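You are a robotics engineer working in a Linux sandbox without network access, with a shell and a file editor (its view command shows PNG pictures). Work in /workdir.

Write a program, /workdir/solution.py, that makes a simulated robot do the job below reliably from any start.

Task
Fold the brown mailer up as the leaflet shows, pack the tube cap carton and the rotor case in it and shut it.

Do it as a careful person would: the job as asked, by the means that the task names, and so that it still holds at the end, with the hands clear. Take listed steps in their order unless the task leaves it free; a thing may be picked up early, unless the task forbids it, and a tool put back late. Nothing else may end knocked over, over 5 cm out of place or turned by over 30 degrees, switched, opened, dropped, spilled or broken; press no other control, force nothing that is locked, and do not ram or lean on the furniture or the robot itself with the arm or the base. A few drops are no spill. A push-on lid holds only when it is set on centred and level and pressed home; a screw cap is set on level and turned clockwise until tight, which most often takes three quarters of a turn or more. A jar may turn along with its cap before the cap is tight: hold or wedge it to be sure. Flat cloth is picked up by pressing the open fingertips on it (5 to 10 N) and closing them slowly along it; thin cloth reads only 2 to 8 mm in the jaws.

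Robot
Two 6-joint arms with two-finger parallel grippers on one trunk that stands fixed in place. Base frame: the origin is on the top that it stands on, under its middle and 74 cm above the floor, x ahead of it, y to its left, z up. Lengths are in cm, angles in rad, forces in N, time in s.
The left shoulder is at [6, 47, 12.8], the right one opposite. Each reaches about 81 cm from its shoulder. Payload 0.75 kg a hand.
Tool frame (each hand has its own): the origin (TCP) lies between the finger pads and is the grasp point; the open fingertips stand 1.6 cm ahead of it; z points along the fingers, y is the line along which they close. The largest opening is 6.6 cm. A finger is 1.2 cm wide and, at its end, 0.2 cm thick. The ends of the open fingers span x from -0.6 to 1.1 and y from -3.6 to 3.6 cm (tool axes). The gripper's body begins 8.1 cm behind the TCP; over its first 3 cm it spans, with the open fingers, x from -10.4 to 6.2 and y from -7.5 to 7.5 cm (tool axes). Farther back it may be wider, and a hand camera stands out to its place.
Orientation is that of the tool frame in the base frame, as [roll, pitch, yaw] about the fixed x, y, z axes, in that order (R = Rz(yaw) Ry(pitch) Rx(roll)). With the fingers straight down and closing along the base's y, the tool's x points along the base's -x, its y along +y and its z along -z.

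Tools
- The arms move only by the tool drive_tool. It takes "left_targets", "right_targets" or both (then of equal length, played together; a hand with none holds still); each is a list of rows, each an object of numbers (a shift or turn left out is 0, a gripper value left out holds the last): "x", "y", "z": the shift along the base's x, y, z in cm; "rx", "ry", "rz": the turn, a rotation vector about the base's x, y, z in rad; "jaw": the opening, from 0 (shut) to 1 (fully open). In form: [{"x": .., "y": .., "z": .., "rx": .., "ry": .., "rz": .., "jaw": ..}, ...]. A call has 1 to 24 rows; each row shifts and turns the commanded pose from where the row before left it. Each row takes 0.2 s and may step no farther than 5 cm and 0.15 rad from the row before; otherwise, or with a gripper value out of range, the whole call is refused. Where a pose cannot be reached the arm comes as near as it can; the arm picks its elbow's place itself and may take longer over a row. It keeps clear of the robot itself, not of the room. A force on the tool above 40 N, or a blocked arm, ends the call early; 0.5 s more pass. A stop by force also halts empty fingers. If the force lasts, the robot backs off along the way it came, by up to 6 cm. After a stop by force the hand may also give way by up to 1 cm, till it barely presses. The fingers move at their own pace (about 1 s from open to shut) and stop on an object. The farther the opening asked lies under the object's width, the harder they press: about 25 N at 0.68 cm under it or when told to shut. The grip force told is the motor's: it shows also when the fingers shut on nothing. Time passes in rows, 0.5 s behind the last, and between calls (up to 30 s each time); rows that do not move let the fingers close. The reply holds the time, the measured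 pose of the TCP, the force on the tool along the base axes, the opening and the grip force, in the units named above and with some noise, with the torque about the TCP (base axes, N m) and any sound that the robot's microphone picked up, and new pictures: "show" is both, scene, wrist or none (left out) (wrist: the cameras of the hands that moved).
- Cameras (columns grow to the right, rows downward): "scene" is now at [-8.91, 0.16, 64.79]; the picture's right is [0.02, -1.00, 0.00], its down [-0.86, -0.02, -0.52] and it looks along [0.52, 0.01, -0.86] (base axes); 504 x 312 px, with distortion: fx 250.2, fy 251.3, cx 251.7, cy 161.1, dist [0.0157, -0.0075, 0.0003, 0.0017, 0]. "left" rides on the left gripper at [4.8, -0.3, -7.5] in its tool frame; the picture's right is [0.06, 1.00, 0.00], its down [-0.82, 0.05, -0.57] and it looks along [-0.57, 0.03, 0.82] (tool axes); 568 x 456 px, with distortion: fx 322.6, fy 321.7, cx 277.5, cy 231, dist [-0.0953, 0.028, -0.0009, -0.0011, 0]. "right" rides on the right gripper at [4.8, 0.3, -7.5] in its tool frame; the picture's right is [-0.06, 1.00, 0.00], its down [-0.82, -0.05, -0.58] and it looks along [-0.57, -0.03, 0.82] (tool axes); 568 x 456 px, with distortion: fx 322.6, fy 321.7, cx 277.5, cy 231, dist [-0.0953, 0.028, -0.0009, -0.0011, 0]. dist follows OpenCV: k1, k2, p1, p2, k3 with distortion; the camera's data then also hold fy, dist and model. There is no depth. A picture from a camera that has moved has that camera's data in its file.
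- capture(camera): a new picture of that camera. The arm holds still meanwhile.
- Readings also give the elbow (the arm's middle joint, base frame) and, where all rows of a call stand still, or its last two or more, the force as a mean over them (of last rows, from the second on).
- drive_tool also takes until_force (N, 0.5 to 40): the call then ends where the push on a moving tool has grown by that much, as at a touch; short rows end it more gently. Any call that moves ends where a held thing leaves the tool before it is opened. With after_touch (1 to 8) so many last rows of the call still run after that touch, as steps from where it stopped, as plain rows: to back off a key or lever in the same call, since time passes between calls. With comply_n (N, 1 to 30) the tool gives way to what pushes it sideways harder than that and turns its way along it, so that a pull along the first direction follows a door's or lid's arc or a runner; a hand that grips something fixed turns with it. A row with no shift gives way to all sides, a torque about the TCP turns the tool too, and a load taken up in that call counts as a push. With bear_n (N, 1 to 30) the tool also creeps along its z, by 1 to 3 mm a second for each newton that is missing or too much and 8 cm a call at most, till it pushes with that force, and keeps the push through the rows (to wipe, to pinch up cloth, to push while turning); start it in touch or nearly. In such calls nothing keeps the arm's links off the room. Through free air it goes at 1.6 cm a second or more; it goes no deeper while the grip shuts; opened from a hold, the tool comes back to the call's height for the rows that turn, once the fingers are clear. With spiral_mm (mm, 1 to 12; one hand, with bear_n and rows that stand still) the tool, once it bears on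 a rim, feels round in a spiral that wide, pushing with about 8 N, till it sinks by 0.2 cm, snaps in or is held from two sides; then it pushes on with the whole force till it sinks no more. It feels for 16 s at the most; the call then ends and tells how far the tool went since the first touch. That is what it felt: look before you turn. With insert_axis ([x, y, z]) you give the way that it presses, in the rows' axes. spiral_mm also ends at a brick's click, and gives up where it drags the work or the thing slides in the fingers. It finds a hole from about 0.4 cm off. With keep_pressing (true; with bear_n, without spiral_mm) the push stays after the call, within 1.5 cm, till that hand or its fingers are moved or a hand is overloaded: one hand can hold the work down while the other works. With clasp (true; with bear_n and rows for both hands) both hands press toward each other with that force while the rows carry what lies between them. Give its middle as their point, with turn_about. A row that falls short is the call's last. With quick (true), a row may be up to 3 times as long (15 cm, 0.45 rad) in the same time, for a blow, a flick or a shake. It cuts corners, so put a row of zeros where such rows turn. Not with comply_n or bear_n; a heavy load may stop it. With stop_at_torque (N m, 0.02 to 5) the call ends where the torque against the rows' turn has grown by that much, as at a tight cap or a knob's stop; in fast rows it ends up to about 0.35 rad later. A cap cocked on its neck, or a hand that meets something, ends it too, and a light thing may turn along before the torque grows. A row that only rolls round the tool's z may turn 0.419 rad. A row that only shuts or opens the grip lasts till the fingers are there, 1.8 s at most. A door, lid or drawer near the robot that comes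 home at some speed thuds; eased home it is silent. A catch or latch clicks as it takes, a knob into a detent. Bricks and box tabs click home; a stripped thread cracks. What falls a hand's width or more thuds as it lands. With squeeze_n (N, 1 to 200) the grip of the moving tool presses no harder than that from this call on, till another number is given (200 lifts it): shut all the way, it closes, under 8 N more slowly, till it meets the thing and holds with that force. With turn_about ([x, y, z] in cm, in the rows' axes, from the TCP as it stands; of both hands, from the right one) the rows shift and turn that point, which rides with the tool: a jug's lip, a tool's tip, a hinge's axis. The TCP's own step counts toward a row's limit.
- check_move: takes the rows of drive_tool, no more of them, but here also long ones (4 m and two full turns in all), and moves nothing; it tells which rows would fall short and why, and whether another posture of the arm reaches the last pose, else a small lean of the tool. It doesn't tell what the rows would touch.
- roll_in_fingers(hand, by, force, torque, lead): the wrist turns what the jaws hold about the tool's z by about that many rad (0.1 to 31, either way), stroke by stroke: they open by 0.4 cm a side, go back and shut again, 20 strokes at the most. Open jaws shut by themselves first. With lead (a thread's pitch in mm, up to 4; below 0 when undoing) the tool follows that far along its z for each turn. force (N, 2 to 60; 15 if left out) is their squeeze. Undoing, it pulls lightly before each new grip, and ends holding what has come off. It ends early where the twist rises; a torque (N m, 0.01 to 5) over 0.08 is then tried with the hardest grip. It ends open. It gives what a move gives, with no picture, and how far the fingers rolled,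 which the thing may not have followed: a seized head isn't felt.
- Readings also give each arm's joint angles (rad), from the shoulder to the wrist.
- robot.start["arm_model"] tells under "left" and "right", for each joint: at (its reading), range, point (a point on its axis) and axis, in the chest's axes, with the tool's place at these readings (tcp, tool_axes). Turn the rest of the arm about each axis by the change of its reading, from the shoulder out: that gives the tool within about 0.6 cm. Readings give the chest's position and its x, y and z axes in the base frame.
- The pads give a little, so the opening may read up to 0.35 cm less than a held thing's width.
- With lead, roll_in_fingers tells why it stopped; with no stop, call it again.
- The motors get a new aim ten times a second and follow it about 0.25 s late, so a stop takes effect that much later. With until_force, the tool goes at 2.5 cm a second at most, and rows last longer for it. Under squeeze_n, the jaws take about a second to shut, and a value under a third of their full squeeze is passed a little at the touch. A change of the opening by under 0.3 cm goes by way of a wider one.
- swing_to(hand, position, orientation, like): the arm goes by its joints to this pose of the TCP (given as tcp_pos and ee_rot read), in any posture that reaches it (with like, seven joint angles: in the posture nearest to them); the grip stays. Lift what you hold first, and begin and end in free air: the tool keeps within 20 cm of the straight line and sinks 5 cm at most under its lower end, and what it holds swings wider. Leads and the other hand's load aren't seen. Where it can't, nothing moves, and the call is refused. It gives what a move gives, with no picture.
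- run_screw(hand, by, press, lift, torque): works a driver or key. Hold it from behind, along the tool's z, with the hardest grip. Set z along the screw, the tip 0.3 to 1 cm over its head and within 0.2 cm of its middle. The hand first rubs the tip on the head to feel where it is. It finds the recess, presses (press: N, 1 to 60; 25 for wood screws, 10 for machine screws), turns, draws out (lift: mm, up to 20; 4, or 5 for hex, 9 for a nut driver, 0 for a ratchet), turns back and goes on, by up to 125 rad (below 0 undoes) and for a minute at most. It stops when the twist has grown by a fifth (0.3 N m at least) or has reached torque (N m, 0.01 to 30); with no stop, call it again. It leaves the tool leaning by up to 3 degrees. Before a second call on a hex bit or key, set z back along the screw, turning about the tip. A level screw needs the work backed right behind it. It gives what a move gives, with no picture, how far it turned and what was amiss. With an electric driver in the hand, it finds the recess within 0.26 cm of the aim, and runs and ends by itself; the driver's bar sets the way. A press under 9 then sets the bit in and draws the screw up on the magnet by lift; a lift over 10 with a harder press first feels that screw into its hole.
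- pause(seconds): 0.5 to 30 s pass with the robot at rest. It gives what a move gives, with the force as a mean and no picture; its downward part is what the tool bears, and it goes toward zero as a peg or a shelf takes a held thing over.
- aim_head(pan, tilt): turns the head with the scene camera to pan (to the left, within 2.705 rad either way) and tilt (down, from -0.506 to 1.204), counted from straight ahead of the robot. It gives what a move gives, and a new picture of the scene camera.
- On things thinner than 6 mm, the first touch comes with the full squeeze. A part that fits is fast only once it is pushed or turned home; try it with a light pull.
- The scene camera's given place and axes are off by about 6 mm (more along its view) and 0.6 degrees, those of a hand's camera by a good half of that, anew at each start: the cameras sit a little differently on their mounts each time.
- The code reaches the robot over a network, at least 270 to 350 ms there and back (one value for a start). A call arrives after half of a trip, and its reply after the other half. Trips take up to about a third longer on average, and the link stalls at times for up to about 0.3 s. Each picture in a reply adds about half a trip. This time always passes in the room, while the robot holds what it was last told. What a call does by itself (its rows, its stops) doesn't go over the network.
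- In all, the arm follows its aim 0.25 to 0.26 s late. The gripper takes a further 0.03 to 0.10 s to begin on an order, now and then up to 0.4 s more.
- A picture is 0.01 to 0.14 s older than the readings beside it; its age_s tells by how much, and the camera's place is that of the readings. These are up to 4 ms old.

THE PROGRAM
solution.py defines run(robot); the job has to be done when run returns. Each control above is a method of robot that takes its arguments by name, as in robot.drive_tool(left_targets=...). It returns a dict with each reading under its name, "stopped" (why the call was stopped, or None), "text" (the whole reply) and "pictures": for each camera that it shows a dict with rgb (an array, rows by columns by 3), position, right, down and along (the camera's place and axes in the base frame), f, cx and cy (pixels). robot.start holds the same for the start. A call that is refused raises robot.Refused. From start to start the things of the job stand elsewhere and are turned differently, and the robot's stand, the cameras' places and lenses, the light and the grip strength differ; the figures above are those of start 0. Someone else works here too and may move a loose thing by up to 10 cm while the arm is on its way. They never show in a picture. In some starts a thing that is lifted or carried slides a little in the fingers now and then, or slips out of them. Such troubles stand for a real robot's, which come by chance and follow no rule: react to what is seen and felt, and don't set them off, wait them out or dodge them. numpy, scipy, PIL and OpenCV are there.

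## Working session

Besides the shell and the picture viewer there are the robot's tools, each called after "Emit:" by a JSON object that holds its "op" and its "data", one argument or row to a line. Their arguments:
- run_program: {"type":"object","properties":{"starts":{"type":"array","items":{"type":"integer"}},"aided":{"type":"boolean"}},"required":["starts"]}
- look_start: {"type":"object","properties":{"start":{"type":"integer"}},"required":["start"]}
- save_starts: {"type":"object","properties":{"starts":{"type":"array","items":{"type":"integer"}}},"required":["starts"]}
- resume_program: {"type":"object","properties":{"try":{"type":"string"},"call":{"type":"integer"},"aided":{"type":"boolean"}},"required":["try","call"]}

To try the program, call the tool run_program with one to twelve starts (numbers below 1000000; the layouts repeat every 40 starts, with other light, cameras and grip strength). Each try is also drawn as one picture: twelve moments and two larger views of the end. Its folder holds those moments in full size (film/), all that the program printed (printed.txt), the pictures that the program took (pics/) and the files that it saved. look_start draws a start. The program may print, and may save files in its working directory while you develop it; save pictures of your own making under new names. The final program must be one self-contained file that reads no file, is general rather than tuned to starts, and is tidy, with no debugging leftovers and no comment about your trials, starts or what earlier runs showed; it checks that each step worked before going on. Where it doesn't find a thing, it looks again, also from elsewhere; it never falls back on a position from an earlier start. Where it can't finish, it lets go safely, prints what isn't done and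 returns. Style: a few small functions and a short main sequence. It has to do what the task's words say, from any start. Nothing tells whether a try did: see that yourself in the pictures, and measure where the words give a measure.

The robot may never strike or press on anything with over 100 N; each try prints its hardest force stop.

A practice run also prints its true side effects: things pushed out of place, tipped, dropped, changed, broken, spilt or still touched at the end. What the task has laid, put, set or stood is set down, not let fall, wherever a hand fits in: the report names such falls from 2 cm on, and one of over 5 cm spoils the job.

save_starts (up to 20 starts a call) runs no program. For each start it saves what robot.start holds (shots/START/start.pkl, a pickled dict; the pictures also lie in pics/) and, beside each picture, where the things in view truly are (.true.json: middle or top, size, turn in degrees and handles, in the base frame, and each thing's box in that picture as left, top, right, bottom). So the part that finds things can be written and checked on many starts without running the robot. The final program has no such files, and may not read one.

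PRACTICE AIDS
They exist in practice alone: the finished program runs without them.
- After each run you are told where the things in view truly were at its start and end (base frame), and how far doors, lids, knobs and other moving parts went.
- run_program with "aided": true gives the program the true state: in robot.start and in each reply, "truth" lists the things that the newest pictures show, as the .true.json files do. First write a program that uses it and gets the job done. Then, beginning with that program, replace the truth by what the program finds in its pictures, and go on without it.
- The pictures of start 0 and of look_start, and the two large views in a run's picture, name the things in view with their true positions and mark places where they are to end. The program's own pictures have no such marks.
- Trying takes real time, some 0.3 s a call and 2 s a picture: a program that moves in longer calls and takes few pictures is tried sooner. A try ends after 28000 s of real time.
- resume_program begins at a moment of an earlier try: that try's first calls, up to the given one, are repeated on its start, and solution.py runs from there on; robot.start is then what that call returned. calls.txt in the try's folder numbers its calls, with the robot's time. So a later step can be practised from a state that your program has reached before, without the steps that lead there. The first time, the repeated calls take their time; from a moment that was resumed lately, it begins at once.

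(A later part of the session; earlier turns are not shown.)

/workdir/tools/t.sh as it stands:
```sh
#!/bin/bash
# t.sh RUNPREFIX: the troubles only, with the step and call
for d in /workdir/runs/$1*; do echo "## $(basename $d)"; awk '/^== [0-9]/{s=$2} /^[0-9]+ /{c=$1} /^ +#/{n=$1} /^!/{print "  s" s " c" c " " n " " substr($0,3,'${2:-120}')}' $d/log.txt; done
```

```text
start 76: the program ran to its end; ended at 1148 s after 379 calls; force stops 0; side effects: none; picture: runs/079_start76/film.png
truly, at the start (base frame, cm): brown mailer middle [16.3, -9.4, 0.2], turned 105.0 degrees; tube cap carton middle [0.0, 23.3, 0.9], turned -102.0 degrees; brown mailer inside top [15.9, -9.5, 0.3], turned 105.0 degrees; rotor case middle [7.6, -31.3, 0.9], turned 63.0 degrees; brown mailer left inner wall middle [21.0, -26.6, 0.2], turned to -0.0 degrees (shut 90.0, open 0.0); brown mailer left wall top middle [20.2, -23.5, 0.2], turned to -0.0 degrees (shut 90.0, open 0.0); brown mailer left front ear middle [26.7, -17.2, 0.2], turned to -0.0 degrees (shut 90.0, open 0.0); brown mailer left outer wall middle [19.3, -20.3, 0.2], turned to -0.0 degrees (shut 90.0, open 0.0); brown mailer left back ear middle [11.3, -21.4, 0.2], turned to 0.0 degrees (shut 90.0, open 0.0); brown mailer front wall middle [24.1, -7.3, 0.2], turned to 0.0 degrees (shut 90.0, open 0.0)
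truly, at the end (base frame, cm): brown mailer left wall top middle [18.8, -8.7, 6.1], turned to 81.7 degrees (shut 90.0, open 0.0); brown mailer right wall top middle [21.4, 7.1, 6.0], turned to 95.0 degrees (shut 90.0, open 0.0); brown mailer left front ear middle [21.7, -9.2, 3.0], turned to 89.4 degrees (shut 90.0, open 0.0); brown mailer left outer wall middle [18.8, -9.0, 3.1], turned to 89.6 degrees (shut 90.0, open 0.0); brown mailer right outer wall middle [21.4, 7.5, 3.1], turned to 89.5 degrees (shut 90.0, open 0.0); brown mailer left inner wall middle [18.9, -8.3, 3.3], turned to 97.5 degrees (shut 90.0, open 0.0); brown mailer left lid wing middle [18.5, -7.7, 3.7], turned to 92.1 degrees (shut 90.0, open 0.0); brown mailer right inner wall middle [21.3, 6.8, 3.1], turned to 84.2 degrees (shut 90.0, open 0.0); brown mailer right lid wing middle [20.8, 6.3, 3.7], turned to 92.5 degrees (shut 90.0, open 0.0); brown mailer front wall middle [25.2, -1.6, 3.1], turned to 89.2 degrees (shut 90.0, open 0.0); brown mailer tuck flap middle [24.8, -1.5, 3.0], turned to 84.6 degrees (shut 90.0, open 0.0); brown mailer lid middle [19.7, -0.7, 5.8], turned to 94.6 degrees (shut 90.0, open 0.0); brown mailer back wall middle [14.9, 0.0, 3.1], turned to 88.0 degrees (shut 90.0, open 0.0)
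truly, parts that move: brown mailer left inner wall turns from 90 (shut) to 0 (open) degrees: -0 at the start, -0 to 110.7 on the way, 97.5 at the end; brown mailer left wall top turns from 90 (shut) to 0 (open) degrees: -0 at the start, -2.1 to 96.7 on the way, 81.7 at the end; brown mailer left front ear turns from 90 (shut) to 0 (open) degrees: -0 at the start, -0.8 to 143.7 on the way, 89.4 at the end; brown mailer left outer wall turns from 90 (shut) to 0 (open) degrees: -0 at the start, -0.2 to 90.5 on the way, 89.6 at the end; brown mailer left back ear turns from 90 (shut) to 0 (open) degrees: 0 at the start, -3.8 to 140.4 on the way, 89.4 at the end; brown mailer front wall turns from 90 (shut) to 0 (open) degrees: 0 at the start, 0 to 122.6 on the way, 89.2 at the end; brown mailer right front ear turns from 90 (shut) to 0 (open) degrees: -0 at the start, -5.5 to 140.4 on the way, 89.4 at the end; brown mailer right inner wall turns from 90 (shut) to 0 (open) degrees: -0 at the start, -0 to 104.6 on the way, 84.2 at the end

start 77: the program ran to its end; ended at 967 s after 320 calls; force stops 0; side effects: none; picture: runs/079_start77/film.png
truly, at the start (base frame, cm): brown mailer middle [22.7, 2.4, 0.2], turned 95.0 degrees; tube cap carton middle [18.8, 30.3, 0.9], turned 23.0 degrees; brown mailer inside top [22.3, 2.3, 0.3], turned 95.0 degrees; rotor case middle [18.2, -29.6, 0.9], turned 30.0 degrees; brown mailer left front ear middle [31.6, -7.1, 0.2], turned to -0.0 degrees (shut 90.0, open 0.0); brown mailer left wall top middle [24.0, -12.1, 0.2], turned to -0.0 degrees (shut 90.0, open 0.0); brown mailer left inner wall middle [24.3, -15.3, 0.2], turned to -0.0 degrees (shut 90.0, open 0.0); brown mailer left outer wall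 middle [23.7, -8.9, 0.2], turned to -0.0 degrees (shut 90.0, open 0.0); brown mailer front wall middle [30.7, 3.1, 0.2], turned to 0.0 degrees (shut 90.0, open 0.0); brown mailer left back ear middle [15.7, -8.6, 0.2], turned to 0.0 degrees (shut 90.0, open 0.0); brown mailer right front ear middle [29.7, 13.3, 0.2], turned to -0.0 degrees (shut 90.0, open 0.0); brown mailer right wall top middle [21.4, 16.9, 0.2], turned to -0.0 degrees (shut 90.0, open 0.0); brown mailer right outer wall middle [21.7, 13.6, 0.2], turned to -0.0 degrees (shut 90.0, open 0.0); brown mailer right inner wall middle [21.1, 20.1, 0.2], turned to -0.0 degrees (shut 90.0, open 0.0); brown mailer back wall middle [14.6, 1.6, 0.2], turned to -0.0 degrees (shut 90.0, open 0.0); brown mailer left lid wing middle [7.6, -8.4, 0.2], turned to 0.0 degrees (shut 90.0, open 0.0)
truly, at the end (base frame, cm): brown mailer left wall top middle [26.4, -9.0, 6.1], turned to 83.7 degrees (shut 90.0, open 0.0); brown mailer right wall top middle [25.8, 7.1, 6.1], turned to 88.0 degrees (shut 90.0, open 0.0); brown mailer left outer wall middle [26.4, -9.3, 3.1], turned to 89.6 degrees (shut 90.0, open 0.0); brown mailer left lid wing middle [26.3, -8.2, 3.8], turned to 89.8 degrees (shut 90.0, open 0.0); brown mailer left inner wall middle [26.4, -8.6, 3.3], turned to 95.6 degrees (shut 90.0, open 0.0); brown mailer right outer wall middle [25.8, 7.4, 3.1], turned to 89.5 degrees (shut 90.0, open 0.0); brown mailer right lid wing middle [25.8, 6.2, 3.8], turned to 90.2 degrees (shut 90.0, open 0.0); brown mailer right inner wall middle [25.8, 6.7, 3.2], turned to 91.3 degrees (shut 90.0, open 0.0); brown mailer lid middle [26.1, -0.9, 5.9], turned to 90.3 degrees (shut 90.0, open 0.0); brown mailer tuck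 flap middle [31.0, -0.8, 3.2], turned to 89.3 degrees (shut 90.0, open 0.0); brown mailer front wall middle [31.3, -0.8, 3.1], turned to 89.0 degrees (shut 90.0, open 0.0); brown mailer back wall middle [21.0, -1.1, 3.1], turned to 91.3 degrees (shut 90.0, open 0.0)
truly, parts that move: brown mailer left front ear turns from 90 (shut) to 0 (open) degrees: -0 at the start, -0.7 to 146.1 on the way, 89.4 at the end; brown mailer left wall top turns from 90 (shut) to 0 (open) degrees: -0 at the start, -2.9 to 98.5 on the way, 83.7 at the end; brown mailer left inner wall turns from 90 (shut) to 0 (open) degrees: -0 at the start, -0 to 102.7 on the way, 95.6 at the end; brown mailer left outer wall turns from 90 (shut) to 0 (open) degrees: -0 at the start, -0.2 to 90.5 on the way, 89.6 at the end; brown mailer front wall turns from 90 (shut) to 0 (open) degrees: 0 at the start, 0 to 124.3 on the way, 89 at the end; brown mailer left back ear turns from 90 (shut) to 0 (open) degrees: 0 at the start, -5.5 to 145.8 on the way, 89.4 at the end; brown mailer right front ear turns from 90 (shut) to 0 (open) degrees: -0 at the start, -0.7 to 146 on the way, 89.9 at the end; brown mailer right wall top turns from 90 (shut) to 0 (open) degrees: -0 at the start, -1.4 to 99.3 on the way, 88 at the end

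start 78: the program ran to its end; ended at 1099 s after 366 calls; force stops 0; side effects: none; picture: runs/079_start78/film.png
truly, at the start (base frame, cm): brown mailer middle [15.1, -7.2, 0.2], turned 108.0 degrees; tube cap carton middle [22.7, 28.2, 0.9], turned -54.0 degrees; brown mailer inside top [14.7, -7.3, 0.3], turned 108.0 degrees; rotor case middle [24.5, -39.2, 0.9], turned -66.0 degrees; brown mailer right front ear middle [19.5, 5.0, 0.2], turned to -0.0 degrees (shut 90.0, open 0.0); brown mailer front wall middle [22.8, -4.7, 0.2], turned to 0.0 degrees (shut 90.0, open 0.0); brown mailer left front ear middle [25.8, -14.5, 0.2], turned to -0.0 degrees (shut 90.0, open 0.0); brown mailer right outer wall middle [11.6, 3.6, 0.2], turned to -0.0 degrees (shut 90.0, open 0.0); brown mailer right wall top middle [10.6, 6.7, 0.2], turned to -0.0 degrees (shut 90.0, open 0.0); brown mailer right inner wall middle [9.6, 9.8, 0.2], turned to -0.0 degrees (shut 90.0, open 0.0); brown mailer left inner wall middle [20.6, -24.1, 0.2], turned to -0.0 degrees (shut 90.0, open 0.0); brown mailer left wall top middle [19.6, -21.1, 0.2], turned to -0.0 degrees (shut 90.0, open 0.0); brown mailer left outer wall middle [18.6, -17.9, 0.2], turned to -0.0 degrees (shut 90.0, open 0.0); brown mailer left back ear middle [10.7, -19.4, 0.2], turned to 0.0 degrees (shut 90.0, open 0.0); brown mailer right back ear middle [4.4, 0.1, 0.2], turned to 0.0 degrees (shut 90.0, open 0.0); brown mailer back wall middle [7.4, -9.7, 0.2], turned to -0.0 degrees (shut 90.0, open 0.0)
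truly, at the end (base frame, cm): brown mailer left wall top middle [26.6, -8.5, 6.1], turned to 81.4 degrees (shut 90.0, open 0.0); brown mailer right wall top middle [27.1, 7.5, 6.1], turned to 84.6 degrees (shut 90.0, open 0.0); brown mailer left outer wall middle [26.6, -8.8, 3.1], turned to 89.6 degrees (shut 90.0, open 0.0); brown mailer left front ear middle [29.7, -8.6, 3.2], turned to 89.4 degrees (shut 90.0, open 0.0); brown mailer left inner wall middle [26.6, -8.1, 3.3], turned to 97.8 degrees (shut 90.0, open 0.0); brown mailer left lid wing middle [26.5, -7.7, 3.7], turned to 91.1 degrees (shut 90.0, open 0.0); brown mailer right outer wall middle [27.1, 7.8, 3.1], turned to 89.5 degrees (shut 90.0, open 0.0); brown mailer right front ear middle [30.3, 7.4, 3.2], turned to 89.4 degrees (shut 90.0, open 0.0); brown mailer right inner wall middle [27.1, 7.1, 3.3], turned to 94.7 degrees (shut 90.0, open 0.0); brown mailer right lid wing middle [27.0, 6.6, 3.7], turned to 91.3 degrees (shut 90.0, open 0.0); brown mailer lid middle [26.8, -0.5, 5.8], turned to 91.3 degrees (shut 90.0, open 0.0); brown mailer tuck flap middle [31.7, -0.7, 3.0], turned to 88.2 degrees (shut 90.0, open 0.0); brown mailer front wall middle [32.3, -0.7, 3.1], turned to 84.9 degrees (shut 90.0, open 0.0); brown mailer back wall middle [21.8, -0.3, 3.1], turned to 91.3 degrees (shut 90.0, open 0.0)
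truly, parts that move: brown mailer right front ear turns from 90 (shut) to 0 (open) degrees: -0 at the start, -0.1 to 145.3 on the way, 89.4 at the end; brown mailer front wall turns from 90 (shut) to 0 (open) degrees: 0 at the start, 0 to 124 on the way, 84.9 at the end; brown mailer left front ear turns from 90 (shut) to 0 (open) degrees: -0 at the start, -1.3 to 143.1 on the way, 89.4 at the end; brown mailer right outer wall turns from 90 (shut) to 0 (open) degrees: -0 at the start, -0.2 to 90.5 on the way, 89.5 at the end; brown mailer right wall top turns from 90 (shut) to 0 (open) degrees: -0 at the start, -1.4 to 98.1 on the way, 84.6 at the end; brown mailer right inner wall turns from 90 (shut) to 0 (open) degrees: -0 at the start, -0 to 101 on the way, 94.7 at the end; brown mailer left inner wall turns from 90 (shut) to 0 (open) degrees: -0 at the start, -0 to 108.5 on the way, 97.8 at the end; brown mailer left wall top turns from 90 (shut) to 0 (open) degrees: -0 at the start, -1.2 to 97.3 on the way, 81.4 at the end

start 79: the program ran to its end; ended at 128 s after 42 calls; force stops 0; side effects: mailer right side is still touched; picture: runs/079_start79/film.png
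truly, at the start (base frame, cm): brown mailer middle [16.6, -3.5, 0.2], turned 121.0 degrees; tube cap carton middle [19.4, 28.0, 0.9], turned 27.0 degrees; brown mailer inside top [16.3, -3.7, 0.3], turned 121.0 degrees; rotor case middle [15.0, -29.4, 0.9], turned -67.0 degrees; brown mailer front wall middle [23.5, 0.7, 0.2], turned to 0.0 degrees (shut 90.0, open 0.0); brown mailer left inner wall middle [25.9, -18.7, 0.2], turned to -0.0 degrees (shut 90.0, open 0.0); brown mailer right front ear middle [18.1, 9.4, 0.2], turned to -0.0 degrees (shut 90.0, open 0.0); brown mailer left wall top middle [24.2, -16.0, 0.2], turned to -0.0 degrees (shut 90.0, open 0.0); brown mailer left outer wall middle [22.5, -13.2, 0.2], turned to -0.0 degrees (shut 90.0, open 0.0); brown mailer left front ear middle [28.8, -8.1, 0.2], turned to -0.0 degrees (shut 90.0, open 0.0); brown mailer left back ear middle [15.2, -16.4, 0.2], turned to 0.0 degrees (shut 90.0, open 0.0); brown mailer right outer wall middle [10.8, 6.1, 0.2], turned to -0.0 degrees (shut 90.0, open 0.0); brown mailer right wall top middle [9.1, 9.0, 0.2], turned to -0.0 degrees (shut 90.0, open 0.0); brown mailer right inner wall middle [7.4, 11.7, 0.2], turned to -0.0 degrees (shut 90.0, open 0.0); brown mailer left lid wing middle [7.8, -19.8, 0.2], turned to 0.0 degrees (shut 90.0, open 0.0); brown mailer back wall middle [9.7, -7.7, 0.2], turned to -0.0 degrees (shut 90.0, open 0.0)
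truly, at the end (base frame, cm): brown mailer middle [17.7, -2.9, 0.2], turned 118.0 degrees; tube cap carton middle [19.4, 37.0, 0.9], turned 34.0 degrees; brown mailer inside top [17.3, -3.1, 0.3], turned 118.0 degrees; rotor case middle [15.0, -29.4, 0.9], turned -67.0 degrees; brown mailer right outer wall middle [12.3, 7.0, 0.1], turned to -0.1 degrees (shut 90.0, open 0.0); brown mailer left outer wall middle [23.0, -12.9, 0.2], turned to -0.0 degrees (shut 90.0, open 0.0); brown mailer left wall top middle [24.6, -15.8, 0.2], turned to 0.0 degrees (shut 90.0, open 0.0); brown mailer right wall top middle [10.8, 9.9, 0.2], turned to 0.6 degrees (shut 90.0, open 0.0); brown mailer left inner wall middle [26.1, -18.6, 0.2], turned to -0.0 degrees (shut 90.0, open 0.0); brown mailer right inner wall middle [9.3, 12.8, 0.2], turned to -0.0 degrees (shut 90.0, open 0.0); brown mailer right front ear middle [19.8, 9.9, 0.2], turned to 0.0 degrees (shut 90.0, open 0.0); brown mailer left back ear middle [15.5, -15.7, 0.2], turned to 0.0 degrees (shut 90.0, open 0.0); brown mailer right back ear middle [5.8, 2.4, 0.2], turned to 0.0 degrees (shut 90.0, open 0.0); brown mailer left front ear middle [29.5, -8.2, 0.2], turned to -0.0 degrees (shut 90.0, open 0.0); brown mailer front wall middle [24.8, 0.9, 0.2], turned to 0.0 degrees (shut 90.0, open 0.0); brown mailer back wall middle [10.5, -6.7, 0.2], turned to 0.0 degrees (shut 90.0, open 0.0)
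truly, parts that move: brown mailer front wall turns from 90 (shut) to 0 (open) degrees: 0 at the start, 0 to 0 on the way, 0 at the end; brown mailer left inner wall turns from 90 (shut) to 0 (open) degrees: -0 at the start, -0 to -0 on the way, -0 at the end; brown mailer right front ear turns from 90 (shut) to 0 (open) degrees: -0 at the start, -0 to -0 on the way, 0 at the end; brown mailer left wall top turns from 90 (shut) to 0 (open) degrees: -0 at the start, -0 to -0 on the way, 0 at the end; brown mailer left outer wall turns from 90 (shut) to 0 (open) degrees: -0 at the start, -0 to -0 on the way, -0 at the end; brown mailer left front ear turns from 90 (shut) to 0 (open) degrees: -0 at the start, -0 to -0 on the way, -0 at the end; brown mailer left back ear turns from 90 (shut) to 0 (open) degrees: 0 at the start, 0 to 0 on the way, 0 at the end; brown mailer right outer wall turns from 90 (shut) to 0 (open) degrees: -0 at the start, -0.1 to -0 on the way, -0.1 at the end

start 40: the program ran to its end; ended at 975 s after 330 calls; force stops 0; side effects: none; picture: runs/079_start40/film.png
truly, at the start (base frame, cm): brown mailer middle [15.8, 2.7, 0.2], turned 126.0 degrees; tube cap carton middle [18.4, 31.3, 0.9], turned 28.0 degrees; brown mailer inside top [15.5, 2.5, 0.3], turned 126.0 degrees; rotor case middle [13.3, -26.3, 0.9], turned -7.0 degrees; brown mailer left front ear middle [28.2, -0.9, 0.2], turned to -0.0 degrees (shut 90.0, open 0.0); brown mailer left inner wall middle [26.2, -11.6, 0.2], turned to -0.0 degrees (shut 90.0, open 0.0); brown mailer left wall top middle [24.4, -9.1, 0.2], turned to -0.0 degrees (shut 90.0, open 0.0); brown mailer left outer wall middle [22.4, -6.4, 0.2], turned to -0.0 degrees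 (shut 90.0, open 0.0); brown mailer front wall middle [22.3, 7.5, 0.2], turned to 0.0 degrees (shut 90.0, open 0.0); brown mailer right front ear middle [16.2, 15.7, 0.2], turned to -0.0 degrees (shut 90.0, open 0.0); brown mailer left back ear middle [15.4, -10.2, 0.2], turned to 0.0 degrees (shut 90.0, open 0.0); brown mailer back wall middle [9.2, -2.0, 0.2], turned to -0.0 degrees (shut 90.0, open 0.0); brown mailer right outer wall middle [9.1, 11.9, 0.2], turned to -0.0 degrees (shut 90.0, open 0.0); brown mailer right wall top middle [7.2, 14.5, 0.2], turned to -0.0 degrees (shut 90.0, open 0.0); brown mailer left lid wing middle [8.3, -14.3, 0.2], turned to 0.0 degrees (shut 90.0, open 0.0); brown mailer right inner wall middle [5.3, 17.1, 0.2], turned to -0.0 degrees (shut 90.0, open 0.0)
truly, at the end (base frame, cm): brown mailer left wall top middle [25.9, -8.9, 6.1], turned to 81.1 degrees (shut 90.0, open 0.0); brown mailer right wall top middle [26.6, 7.1, 6.0], turned to 93.9 degrees (shut 90.0, open 0.0); brown mailer left outer wall middle [25.9, -9.2, 3.1], turned to 89.6 degrees (shut 90.0, open 0.0); brown mailer left lid wing middle [25.9, -8.0, 3.8], turned to 91.5 degrees (shut 90.0, open 0.0); brown mailer left inner wall middle [25.9, -8.5, 3.3], turned to 98.1 degrees (shut 90.0, open 0.0); brown mailer right outer wall middle [26.6, 7.4, 3.1], turned to 89.5 degrees (shut 90.0, open 0.0); brown mailer right lid wing middle [26.5, 6.3, 3.8], turned to 90.1 degrees (shut 90.0, open 0.0); brown mailer right inner wall middle [26.6, 6.7, 3.1], turned to 85.4 degrees (shut 90.0, open 0.0); brown mailer lid middle [26.2, -0.9, 5.9], turned to 90.4 degrees (shut 90.0, open 0.0); brown mailer tuck flap middle [31.1, -1.1, 3.2], turned to 89.2 degrees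 (shut 90.0, open 0.0); brown mailer front wall middle [31.4, -1.1, 3.1], turned to 89.1 degrees (shut 90.0, open 0.0); brown mailer back wall middle [21.2, -0.7, 3.1], turned to 91.3 degrees (shut 90.0, open 0.0)
truly, parts that move: brown mailer left front ear turns from 90 (shut) to 0 (open) degrees: -0 at the start, -0.7 to 146.4 on the way, 89.4 at the end; brown mailer left inner wall turns from 90 (shut) to 0 (open) degrees: -0 at the start, -0 to 109.5 on the way, 98.1 at the end; brown mailer left wall top turns from 90 (shut) to 0 (open) degrees: -0 at the start, -1.2 to 99.8 on the way, 81.1 at the end; brown mailer left outer wall turns from 90 (shut) to 0 (open) degrees: -0 at the start, -0.3 to 90.4 on the way, 89.6 at the end; brown mailer front wall turns from 90 (shut) to 0 (open) degrees: 0 at the start, 0 to 124.8 on the way, 89.1 at the end; brown mailer right front ear turns from 90 (shut) to 0 (open) degrees: -0 at the start, -2.9 to 146.8 on the way, 90 at the end; brown mailer left back ear turns from 90 (shut) to 0 (open) degrees: 0 at the start, -5.3 to 146.2 on the way, 89.4 at the end; brown mailer back wall turns from 90 (shut) to 0 (open) degrees: -0 at the start, -0.1 to 91.3 on the way, 91.3 at the end

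start 41: the program ran to its end; ended at 126 s after 43 calls; force stops 0; side effects: none; picture: runs/079_start41/film.png
truly, at the start (base frame, cm): brown mailer middle [18.4, 4.6, 0.2], turned 88.0 degrees; tube cap carton middle [19.8, 34.9, 0.9], turned -60.0 degrees; brown mailer inside top [18.0, 4.6, 0.3], turned 88.0 degrees; rotor case middle [26.2, -25.6, 0.9], turned -13.0 degrees; brown mailer left front ear middle [26.0, -5.9, 0.2], turned to -0.0 degrees (shut 90.0, open 0.0); brown mailer front wall middle [26.5, 4.3, 0.2], turned to 0.0 degrees (shut 90.0, open 0.0); brown mailer left outer wall middle [18.0, -6.7, 0.2], turned to -0.0 degrees (shut 90.0, open 0.0); brown mailer left wall top middle [17.9, -10.0, 0.2], turned to -0.0 degrees (shut 90.0, open 0.0); brown mailer left inner wall middle [17.8, -13.1, 0.2], turned to -0.0 degrees (shut 90.0, open 0.0); brown mailer right front ear middle [26.7, 14.6, 0.2], turned to -0.0 degrees (shut 90.0, open 0.0); brown mailer right inner wall middle [19.1, 22.4, 0.2], turned to -0.0 degrees (shut 90.0, open 0.0); brown mailer right wall top middle [18.9, 19.2, 0.2], turned to -0.0 degrees (shut 90.0, open 0.0); brown mailer right outer wall middle [18.8, 15.9, 0.2], turned to -0.0 degrees (shut 90.0, open 0.0); brown mailer left back ear middle [10.1, -5.3, 0.2], turned to 0.0 degrees (shut 90.0, open 0.0); brown mailer back wall middle [10.3, 4.9, 0.2], turned to -0.0 degrees (shut 90.0, open 0.0); brown mailer right back ear middle [10.8, 15.1, 0.2], turned to 0.0 degrees (shut 90.0, open 0.0)
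truly, at the end (base frame, cm): brown mailer middle [18.4, 4.6, 0.2], turned 88.0 degrees; tube cap carton middle [19.8, 34.9, 0.9], turned -60.0 degrees; brown mailer inside top [18.0, 4.6, 0.3], turned 88.0 degrees; rotor case middle [26.1, -30.7, 0.9], turned -2.0 degrees; brown mailer right outer wall middle [18.8, 15.9, 0.2], turned to -0.0 degrees (shut 90.0, open 0.0); brown mailer right wall top middle [18.9, 19.2, 0.2], turned to -0.0 degrees (shut 90.0, open 0.0); brown mailer right back ear middle [10.8, 15.1, 0.2], turned to 0.0 degrees (shut 90.0, open 0.0); brown mailer right inner wall middle [19.1, 22.4, 0.2], turned to -0.0 degrees (shut 90.0, open 0.0); brown mailer right front ear middle [26.7, 14.6, 0.2], turned to -0.0 degrees (shut 90.0, open 0.0); brown mailer back wall middle [10.3, 4.9, 0.2], turned to -0.0 degrees (shut 90.0, open 0.0); brown mailer right lid wing middle [2.7, 14.5, 0.2], turned to 0.0 degrees (shut 90.0, open 0.0); brown mailer front wall middle [26.5, 4.3, 0.2], turned to 0.0 degrees (shut 90.0, open 0.0); brown mailer lid middle [2.4, 5.2, 0.2], turned to -0.0 degrees (shut 90.0, open 0.0); brown mailer left back ear middle [10.1, -5.3, 0.2], turned to 0.0 degrees (shut 90.0, open 0.0); brown mailer left outer wall middle [18.0, -6.7, 0.2], turned to -0.0 degrees (shut 90.0, open 0.0); brown mailer left front ear middle [26.0, -5.9, 0.2], turned to -0.0 degrees (shut 90.0, open 0.0)
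truly, parts that move: brown mailer left front ear turns from 90 (shut) to 0 (open) degrees: -0 at the start, -0 to -0 on the way, -0 at the end; brown mailer front wall turns from 90 (shut) to 0 (open) degrees: 0 at the start, 0 to 0 on the way, 0 at the end; brown mailer left outer wall turns from 90 (shut) to 0 (open) degrees: -0 at the start, -0 to -0 on the way, -0 at the end; brown mailer left wall top turns from 90 (shut) to 0 (open) degrees: -0 at the start, -0 to -0 on the way, -0 at the end; brown mailer left inner wall turns from 90 (shut) to 0 (open) degrees: -0 at the start, -0 to -0 on the way, -0 at the end; brown mailer right front ear turns from 90 (shut) to 0 (open) degrees: -0 at the start, -0 to -0 on the way, -0 at the end; brown mailer right inner wall turns from 90 (shut) to 0 (open) degrees: -0 at the start, -0 to -0 on the way, -0 at the end; brown mailer right wall top turns from 90 (shut) to 0 (open) degrees: -0 at the start, -0 to -0 on the way, -0 at the end

start 42: the program ran to its end; ended at 117 s after 28 calls; force stops 0; side effects: none; picture: runs/079_start42/film.png
truly, at the start (base frame, cm): brown mailer middle [22.2, -1.8, 0.2], turned 88.0 degrees; tube cap carton middle [18.8, 25.7, 0.9], turned 65.0 degrees; brown mailer inside top [21.8, -1.8, 0.3], turned 88.0 degrees; rotor case middle [32.5, -26.9, 0.9], turned -149.0 degrees; brown mailer right front ear middle [30.6, 8.1, 0.2], turned to -0.0 degrees (shut 90.0, open 0.0); brown mailer left front ear middle [29.8, -12.3, 0.2], turned to -0.0 degrees (shut 90.0, open 0.0); brown mailer left wall top middle [21.6, -16.4, 0.2], turned to -0.0 degrees (shut 90.0, open 0.0); brown mailer left inner wall middle [21.5, -19.6, 0.2], turned to -0.0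 degrees (shut 90.0, open 0.0); brown mailer right wall top middle [22.8, 12.8, 0.2], turned to -0.0 degrees (shut 90.0, open 0.0); brown mailer right inner wall middle [22.9, 16.0, 0.2], turned to -0.0 degrees (shut 90.0, open 0.0); brown mailer left outer wall middle [21.8, -13.1, 0.2], turned to -0.0 degrees (shut 90.0, open 0.0); brown mailer right outer wall middle [22.7, 9.5, 0.2], turned to -0.0 degrees (shut 90.0, open 0.0); brown mailer front wall middle [30.3, -2.1, 0.2], turned to 0.0 degrees (shut 90.0, open 0.0); brown mailer left back ear middle [13.9, -11.7, 0.2], turned to 0.0 degrees (shut 90.0, open 0.0); brown mailer right back ear middle [14.7, 8.8, 0.2], turned to 0.0 degrees (shut 90.0, open 0.0); brown mailer back wall middle [14.1, -1.5, 0.2], turned to -0.0 degrees (shut 90.0, open 0.0)
truly, at the end (base frame, cm): brown mailer middle [22.2, -1.8, 0.2], turned 88.0 degrees; tube cap carton middle [18.8, 25.7, 0.9], turned 65.0 degrees; brown mailer inside top [21.8, -1.8, 0.3], turned 88.0 degrees; rotor case middle [32.5, -26.9, 0.9], turned -149.0 degrees; brown mailer left inner wall middle [21.5, -19.6, 0.2], turned to -0.0 degrees (shut 90.0, open 0.0); brown mailer left wall top middle [21.6, -16.4, 0.2], turned to -0.0 degrees (shut 90.0, open 0.0); brown mailer right inner wall middle [22.9, 16.0, 0.2], turned to -0.0 degrees (shut 90.0, open 0.0); brown mailer left outer wall middle [21.8, -13.1, 0.2], turned to -0.0 degrees (shut 90.0, open 0.0); brown mailer left front ear middle [29.8, -12.3, 0.2], turned to -0.0 degrees (shut 90.0, open 0.0); brown mailer right wall top middle [22.8, 12.8, 0.2], turned to -0.0 degrees (shut 90.0, open 0.0); brown mailer right outer wall middle [22.7, 9.5, 0.2], turned to -0.0 degrees (shut 90.0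, open 0.0); brown mailer left back ear middle [13.9, -11.7, 0.2], turned to 0.0 degrees (shut 90.0, open 0.0); brown mailer right front ear middle [30.6, 8.1, 0.2], turned to -0.0 degrees (shut 90.0, open 0.0); brown mailer right back ear middle [14.7, 8.8, 0.2], turned to 0.0 degrees (shut 90.0, open 0.0); brown mailer front wall middle [30.3, -2.1, 0.2], turned to 0.0 degrees (shut 90.0, open 0.0); brown mailer left lid wing middle [5.8, -10.5, 0.2], turned to 0.0 degrees (shut 90.0, open 0.0)
truly, parts that move: brown mailer right front ear turns from 90 (shut) to 0 (open) degrees: -0 at the start, -0 to -0 on the way, -0 at the end; brown mailer left front ear turns from 90 (shut) to 0 (open) degrees: -0 at the start, -0 to -0 on the way, -0 at the end; brown mailer left wall top turns from 90 (shut) to 0 (open) degrees: -0 at the start, -0 to -0 on the way, -0 at the end; brown mailer left inner wall turns from 90 (shut) to 0 (open) degrees: -0 at the start, -0 to -0 on the way, -0 at the end; brown mailer right wall top turns from 90 (shut) to 0 (open) degrees: -0 at the start, -0 to -0 on the way, -0 at the end; brown mailer right inner wall turns from 90 (shut) to 0 (open) degrees: -0 at the start, -0 to -0 on the way, -0 at the end; brown mailer left outer wall turns from 90 (shut) to 0 (open) degrees: -0 at the start, -0 to -0 on the way, -0 at the end; brown mailer right outer wall turns from 90 (shut) to 0 (open) degrees: -0 at the start, -0 to -0 on the way, -0 at the end

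start 44: the program ran to its end; ended at 1233 s after 396 calls; force stops 0; side effects: none; picture: runs/079_start44/film.png
truly, at the start (base frame, cm): brown mailer middle [23.6, 5.7, 0.2], turned 69.0 degrees; tube cap carton middle [23.2, 37.9, 0.9], turned 106.0 degrees; brown mailer inside top [23.2, 5.8, 0.3], turned 69.0 degrees; rotor case middle [13.9, -31.7, 0.9], turned 147.0 degrees; brown mailer left front ear middle [27.4, -6.7, 0.2], turned to -0.0 degrees (shut 90.0, open 0.0); brown mailer front wall middle [31.2, 2.8, 0.2], turned to 0.0 degrees (shut 90.0, open 0.0); brown mailer right inner wall middle [29.9, 22.3, 0.2], turned to -0.0 degrees (shut 90.0, open 0.0); brown mailer right wall top middle [28.8, 19.3, 0.2], turned to -0.0 degrees (shut 90.0, open 0.0); brown mailer left outer wall middle [19.6, -4.9, 0.2], turned to -0.0 degrees (shut 90.0, open 0.0); brown mailer left wall top middle [18.4, -8.0, 0.2], turned to -0.0 degrees (shut 90.0, open 0.0); brown mailer right outer wall middle [27.6, 16.2, 0.2], turned to -0.0 degrees (shut 90.0, open 0.0); brown mailer right front ear middle [34.7, 12.4, 0.2], turned to -0.0 degrees (shut 90.0, open 0.0); brown mailer left inner wall middle [17.3, -11.0, 0.2], turned to -0.0 degrees (shut 90.0, open 0.0); brown mailer right back ear middle [19.8, 18.1, 0.2], turned to 0.0 degrees (shut 90.0, open 0.0); brown mailer left back ear middle [12.5, -1.1, 0.2], turned to 0.0 degrees (shut 90.0, open 0.0); brown mailer back wall middle [16.0, 8.5, 0.2], turned to -0.0 degrees (shut 90.0, open 0.0)
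truly, at the end (base frame, cm): brown mailer middle [26.0, -0.9, 0.2], turned 92.0 degrees; brown mailer left wall top middle [26.2, -8.9, 6.1], turned to 81.6 degrees (shut 90.0, open 0.0); brown mailer right wall top middle [25.7, 7.1, 6.1], turned to 86.4 degrees (shut 90.0, open 0.0); brown mailer left lid wing middle [26.5, -8.0, 4.7], turned to 91.6 degrees (shut 90.0, open 0.0); brown mailer left front ear middle [29.5, -8.8, 3.2], turned to 89.4 degrees (shut 90.0, open 0.0); brown mailer left outer wall middle [26.2, -9.2, 3.1], turned to 89.6 degrees (shut 90.0, open 0.0); brown mailer left inner wall middle [26.2, -8.5, 3.3], turned to 97.7 degrees (shut 90.0, open 0.0); brown mailer right lid wing middle [26.0, 6.4, 4.6], turned to 89.1 degrees (shut 90.0, open 0.0); brown mailer right front ear middle [29.0, 7.2, 3.2], turned to 89.4 degrees (shut 90.0, open 0.0); brown mailer right outer wall middle [25.7, 7.5, 3.1], turned to 89.5 degrees (shut 90.0, open 0.0); brown mailer right inner wall middle [25.7, 6.8, 3.2], turned to 92.9 degrees (shut 90.0, open 0.0); brown mailer lid middle [25.9, -0.9, 6.8], turned to 80.4 degrees (shut 90.0, open 0.0); brown mailer tuck flap middle [30.9, -0.7, 4.9], turned to 95.5 degrees (shut 90.0, open 0.0); brown mailer front wall middle [31.5, -0.7, 3.0], turned to 83.2 degrees (shut 90.0, open 0.0); brown mailer back wall middle [20.9, -1.0, 3.1], turned to 91.3 degrees (shut 90.0, open 0.0)
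truly, parts that move: brown mailer left front ear turns from 90 (shut) to 0 (open) degrees: -0 at the start, -1.2 to 145.3 on the way, 89.4 at the end; brown mailer front wall turns from 90 (shut) to 0 (open) degrees: 0 at the start, 0 to 123.2 on the way, 83.2 at the end; brown mailer right inner wall turns from 90 (shut) to 0 (open) degrees: -0 at the start, -0 to 110.3 on the way, 92.9 at the end; brown mailer right wall top turns from 90 (shut) to 0 (open) degrees: -0 at the start, -1.4 to 100.3 on the way, 86.4 at the end; brown mailer left outer wall turns from 90 (shut) to 0 (open) degrees: -0 at the start, -3.5 to 90.4 on the way, 89.6 at the end; brown mailer left wall top turns from 90 (shut) to 0 (open) degrees: -0 at the start, -2.2 to 96.7 on the way, 81.6 at the end; brown mailer right outer wall turns from 90 (shut) to 0 (open) degrees: -0 at the start, -0.2 to 90.5 on the way, 89.5 at the end; brown mailer right front ear turns from 90 (shut) to 0 (open) degrees: -0 at the start, -0.7 to 144.4 on the way, 89.4 at the end

start 55: the program ran to its end; ended at 1165 s after 394 calls; force stops 0; side effects: none; picture: runs/079_start55/film.png
truly, at the start (base frame, cm): brown mailer middle [13.2, -3.3, 0.2], turned -97.0 degrees; tube cap carton middle [31.1, -34.8, 0.9], turned -127.0 degrees; brown mailer inside top [13.6, -3.3, 0.3], turned -97.0 degrees; rotor case middle [15.2, 27.9, 0.9], turned -37.0 degrees; mailer leaflet middle [51.1, 1.3, 13.3], turned -92.0 degrees; brown mailer left lid wing middle [30.2, 4.0, 0.2], turned to 0.0 degrees (shut 90.0, open 0.0); brown mailer right lid wing middle [27.9, -14.6, 0.2], turned to 0.0 degrees (shut 90.0, open 0.0); brown mailer left back ear middle [22.3, 5.9, 0.2], turned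 to 0.0 degrees (shut 90.0, open 0.0); brown mailer tuck flap middle [36.6, -6.2, 0.2], turned to -0.0 degrees (shut 90.0, open 0.0); brown mailer lid middle [29.1, -5.3, 0.2], turned to -0.0 degrees (shut 90.0, open 0.0); brown mailer right back ear middle [19.8, -14.4, 0.2], turned to 0.0 degrees (shut 90.0, open 0.0); brown mailer back wall middle [21.2, -4.3, 0.2], turned to -0.0 degrees (shut 90.0, open 0.0); brown mailer left wall top middle [14.9, 11.2, 0.2], turned to -0.0 degrees (shut 90.0, open 0.0); brown mailer left outer wall middle [14.5, 7.9, 0.2], turned to -0.0 degrees (shut 90.0, open 0.0); brown mailer left inner wall middle [15.3, 14.3, 0.2], turned to -0.0 degrees (shut 90.0, open 0.0); brown mailer right wall top middle [11.4, -17.8, 0.2], turned to -0.0 degrees (shut 90.0, open 0.0)
truly, at the end (base frame, cm): brown mailer left wall top middle [26.2, -8.7, 6.1], turned to 80.9 degrees (shut 90.0, open 0.0); brown mailer right wall top middle [25.7, 7.3, 6.1], turned to 85.3 degrees (shut 90.0, open 0.0); brown mailer left outer wall middle [26.2, -9.0, 3.1], turned to 89.6 degrees (shut 90.0, open 0.0); brown mailer left lid wing middle [26.1, -7.9, 3.7], turned to 89.3 degrees (shut 90.0, open 0.0); brown mailer left inner wall middle [26.2, -8.3, 3.3], turned to 98.4 degrees (shut 90.0, open 0.0); brown mailer right outer wall middle [25.7, 7.7, 3.1], turned to 89.5 degrees (shut 90.0, open 0.0); brown mailer right lid wing middle [25.6, 6.5, 3.7], turned to 89.3 degrees (shut 90.0, open 0.0); brown mailer right inner wall middle [25.7, 6.9, 3.2], turned to 94.0 degrees (shut 90.0, open 0.0); brown mailer lid middle [25.9, -0.7, 5.8], turned to 91.0 degrees (shut 90.0, open 0.0); brown mailer tuck flap middle [30.8, -0.5, 3.0], turned to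 88.5 degrees (shut 90.0, open 0.0); brown mailer front wall middle [31.1, -0.5, 3.1], turned to 89.1 degrees (shut 90.0, open 0.0); brown mailer back wall middle [20.9, -0.9, 3.1], turned to 91.3 degrees (shut 90.0, open 0.0); mailer leaflet middle [51.3, 1.4, 13.3], turned -91.0 degrees
truly, parts that move: brown mailer left lid wing turns from 90 (shut) to 0 (open) degrees: 0 at the start, -0.2 to 169.7 on the way, 89.3 at the end; brown mailer right lid wing turns from 90 (shut) to 0 (open) degrees: 0 at the start, -1.5 to 170.2 on the way, 89.3 at the end; brown mailer left back ear turns from 90 (shut) to 0 (open) degrees: 0 at the start, -4.9 to 146.8 on the way, 89.4 at the end; brown mailer tuck flap turns from 90 (shut) to 0 (open) degrees: -0 at the start, -0.6 to 129.2 on the way, 88.5 at the end; brown mailer lid turns from 90 (shut) to 0 (open) degrees: -0 at the start, -30.1 to 91.4 on the way, 91 at the end; brown mailer right back ear turns from 90 (shut) to 0 (open) degrees: 0 at the start, -3.7 to 145.8 on the way, 89.7 at the end; brown mailer back wall turns from 90 (shut) to 0 (open) degrees: -0 at the start, -0.1 to 91.3 on the way, 91.3 at the end; brown mailer left wall top turns from 90 (shut) to 0 (open) degrees: -0 at the start, -1.3 to 98.7 on the way, 80.9 at the end
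```

```bash
cd /workdir; tools/t.sh 079 170; grep -l SABOTAGE runs/079*/log.txt
```

```text
## 079_start40
  s17 c330 #92 The mailer is folded, packed and shut.
## 079_start41
  s0 c24 #14 crease_inner_wall (left): the left hand did not come down on the card.
  s0 c27 #15 crease_inner_wall (left) did not take.
  s0 c30 #17 crease_inner_wall (left): the left hand did not come down on the card.
  s0 c33 #18 crease_inner_wall (left) did not take.
  s0 c36 #20 crease_inner_wall (left): the left hand did not come down on the card.
  s0 c39 #21 crease_inner_wall (left) did not take.
  s0 c42 #23 crease_inner_wall (left): the left hand did not come down on the card.
## 079_start42
  s c28  Stopped: the flat mailer was not found. Not done: crease_inner_wall (left), crease_inner_wall (right), crease_front_wall (right), fold_front_wall (right), crease_wing (le
## 079_start44
  s2 c60 #21 crease_front_wall (right) did not take.
  s2 c79 #27 crease_front_wall (right) did not take.
  s2 c89 #30 crease_front_wall (right) did not take.
  s2 c108 #36 crease_front_wall (right) did not take.
  s17 c396 #112 The mailer is folded, packed and shut.
## 079_start55
  s2 c95 #33 crease_front_wall (right) did not take.
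  s17 c394 #109 The mailer is folded, packed and shut.
## 079_start72
  s17 c340 #92 shut_lid (right) did not take.
  s17 c380 #111 shut_lid (right) did not take.
  s17 c384 #112 shut_lid (right): the left hand did not come down on the card.
  s17 c389 #113 shut_lid (right) did not take.
  s17 c393 #114 shut_lid (right): the left hand did not come down on the card.
  s17 c398 #115 shut_lid (right) did not take.
  s17 c402 #116 shut_lid (right): the left hand did not come down on the card.
## 079_start74
  s16 c299 #73 pack (case): the right hand missed its grip.
  s16 c308 #76 pack (case): row 1 (row 1: the arm would meet the robot's body; short by 1.4 cm and 0.017 rad).
  s16 c319 #78 pack (case): row 1 (row 1: the arm would meet the robot's body; short by 1.3 cm and 0.0 rad).
  s16 c337 #82 pack (case): row 1 (row 1: the arm would meet the robot's body; short by 1.4 cm and 0.017 rad).
  s16 c348 #84 pack (case): row 1 (row 1: the arm would meet the robot's body; short by 1.5 cm and 0.017 rad).
  s16 c359 #86 pack (case): row 1 (row 1: the arm would meet the robot's body; short by 1.4 cm and 0.017 rad).
  s16 c366 #88 Stopped: pack (case) keeps failing. Not done: pack (case), shut_lid (right)
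## 079_start75
  s17 c320 #87 The mailer is folded, packed and shut.
## 079_start76
  s17 c338 #88 shut_lid (right) did not take.
  s17 c379 #108 The mailer is folded, packed and shut.
## 079_start77
  s17 c320 #86 The mailer is folded, packed and shut.
## 079_start78
  s15 c295 #69 pack (carton): stopped in row 8 (left hand): the held thing left the tool; the commanded pose is now the measured one.
  s16 c323 #76 pack (case): stopped in row 4 (right hand): the held thing left the tool; the commanded pose is now the measured one.
  s17 c366 #97 The mailer is folded, packed and shut.
## 079_start79
  s0 c17 #12 crease_inner_wall (left): the right hand did not come down on the card.
  s0 c20 #13 crease_inner_wall (left) did not take.
  s0 c25 #16 crease_inner_wall (left): the right hand did not come down on the card.
  s0 c28 #17 crease_inner_wall (left) did not take.
  s0 c33 #20 crease_inner_wall (left): the right hand did not come down on the card.
  s0 c36 #21 crease_inner_wall (left) did not take.
  s0 c41 #24 crease_inner_wall (left): the right hand did not come down on the card.
runs/079_start76/log.txt
```

```bash
cd /workdir; for s in 41 79 42; do echo "-- $s"; grep -v "item " runs/079_start$s/log.txt | cut -c1-190 | sed -n '9,34p' | grep -v -E "look_from<cal" | head -22; done
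```

```text
-- 41
11 44s look_from<survey l[11.7 16.3 15.8] lag[-0.1 -0. 0.1] F2 w6.60 r[11.6 -25.9 16.5] lag[0. -0. 0.] F3 w6.60 
12 47s look_from<survey l[13. 16.2 19. ] lag[-0.1 0. 0.1] F3 w6.60 r[12.8 -25.8 19. ] lag[-0.1 -0. 0.1] F2 w6.60 
   #9 follow 0.92 at 16.1,4.6,0 agree 0.92 clear 175 err -2.34,0.03,2.2
   offsets [0.99 2.73 1.73 0.75 0.74 1.09] [ 2.55 -0.13  0.46 -1.4   0.75  1.92]
== 0 crease_inner_wall left from call 12 t=47 clock 08:35:52
13 49s look_from<find_items l[13. 16.3 19. ] lag[-0.1 0. 0.2] F2 w6.60 r[12.9 -25.7 19. ] lag[-0.1 0. 0.1] F2 w6.60 
14 54s pick<make_room r[9.2 -29.7 9.7] lag[0. 0.1 0.1] F1 w6.60 
15 57s pick<make_room r[8.9 -29.7 0.7] lag[0. -0. 0.] F3 w6.60 
16 59s grip<pick r[8.9 -29.7 0.7] lag[-0.1 -0.1 -0.2] F5 w4.32 
17 61s bear<pick r[8.9 -29.7 3.7] lag[0.1 0. -0.1] F4 w4.32 
18 63s bear<carry_low r[8.8 -34.7 3.6] lag[-0.1 -0. -0.1] F5 w4.32 
19 65s bear<put r[8.8 -34.7 0.6] lag[0. -0.1 -0.2] F2 w4.32 
20 67s put<make_room r[8.9 -34.7 0.5] lag[-0. -0. -0.1] F2 w5.12 
21 70s put<make_room r[8.8 -34.7 11.6] lag[0.1 0.1 0. ] F4 w5.12 
22 74s look_from<survey l[13. 16.3 19. ] lag[0. -0.1 0.5] F1 w6.60 r[12.9 -25.7 19. ] lag[0.1 -0. 0.1] F3 w6.60 
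   #13 follow 0.92 at 16.1,4.7,0 agree 0.92 clear 177 err -2.33,0.06,2.2
23 77s approach<hold l[0. 11.5 7.3] lag[-0. -0. -0.1] F3 w0.00 
   #14 glance 0.93 at 16.3,4.5,-1 agree 0.92 clear 59 err -2.11,-0.06,1.4
24 80s hold<square_up l[0. 11.5 0.3] lag[-0.1 0.5 -0.6] F2 w0.00 
! crease_inner_wall (left): the left hand did not come down on the card.
25 82s release<let_go l[0.9 12.9 7.3] lag[0. -0.1 0. ] F3 w2.00 
26 84s release<let_go r[13.2 -26.9 26.9] lag[0.2 0. -0. ] F3 w6.60 
-- 79
11 44s look_from<survey l[23.4 14.8 16.5] lag[-0. -0.1 0.1] F3 w6.60 r[2.2 -21.5 16.2] lag[0. 0. 0.1] F3 w6.60 
12 47s look_from<survey l[24.2 14.1 19. ] lag[0. -0.1 0.1] F2 w6.60 r[2.9 -22.1 19. ] lag[0.1 0. 0.2] F3 w6.60 
   #9 follow 0.93 at 15.3,-3.5,30 agree 0.93 clear 153 err -1.26,0.01,-0.5
   offsets [ 1.22  0.05  0.2  -1.35  1.76  1.79] [ 1.23  2.75 -1.27  1.57  0.33  3.07]
== 0 crease_inner_wall left from call 12 t=47 clock 08:35:53
13 49s look_from<find_items l[24.2 14.2 19. ] lag[0.1 -0.2 0.2] F2 w6.60 r[2.9 -22. 19. ] lag[0.1 0. 0.3] F2 w6.60 
14 53s approach<hold l[0. 11.5 7.3] lag[-0. -0.4 -0. ] F2 w0.00 
   #11 glance 0.86 at 15.2,-3.5,30 agree 0.87 clear 65 err -1.36,-0.05,-0.5
15 56s hold<square_up l[0. 11.5 0.3] lag[0. 0.2 0.1] F22 w0.00 
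16 58s approach<hold r[0. -11.5 7.3] lag[-0.1 0.1 0.2] F6 w0.00 
   #12 glance 0.98 at 15.6,-3.6,30 agree 0.97 clear 16 err -0.97,-0.07,-0.9
17 61s hold<square_up r[0. -11.5 0.3] lag[-0.2 -0.4 -0.6] F2 w0.00 
! crease_inner_wall (left): the right hand did not come down on the card.
18 63s release<let_go l[0.6 12.9 8.1] lag[-0.1 0. 0. ] F4 w2.00 
19 66s release<let_go r[0.8 -12.9 7.3] lag[0.1 -0. 0.1] F3 w2.00 
20 69s look_from<survey l[23.9 14.6 19. ] lag[-0. -0.2 -0.1] F5 w6.58 r[2.8 -21.8 19. ] lag[-0. 0. 0.1] F5 w6.60 
   #13 follow 0.93 at 15.7,-3.2,29 agree 0.93 clear 152 err -1.28,-0.05,-0.5
! crease_inner_wall (left) did not take.
21 71s look_from<find_items l[23.5 14.6 19. ] lag[-0. -0.2 -0. ] F4 w6.58 r[2.8 -22. 19. ] lag[-0.1 0. 0.1] F4 w6.60 
22 75s approach<hold l[0. 11.5 7.3] lag[0. 0.3 0.1] F2 w0.00 
   #15 glance 0.86 at 15.7,-3.3,30 agree 0.87 clear 65 err -1.28,-0.08,-0.2
23 78s hold<square_up l[-0. 11.5 0.3] lag[-0. 0.2 0.1] F19 w0.00 
-- 42
27 115s release<let_go l[3. 25.8 17.3] lag[-0.2 -0. 0. ] F4 w6.61 
28 117s release<let_go r[4.8 -21.6 17.3] lag[0.1 0.1 -0.1] F4 w6.61 
! Stopped: the flat mailer was not found. Not done: crease_inner_wall (left), crease_inner_wall (right), crease_front_wall (right), fold_front_wall (right), crease_wing (left), fold_back_wal
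== end 08:37:27
```

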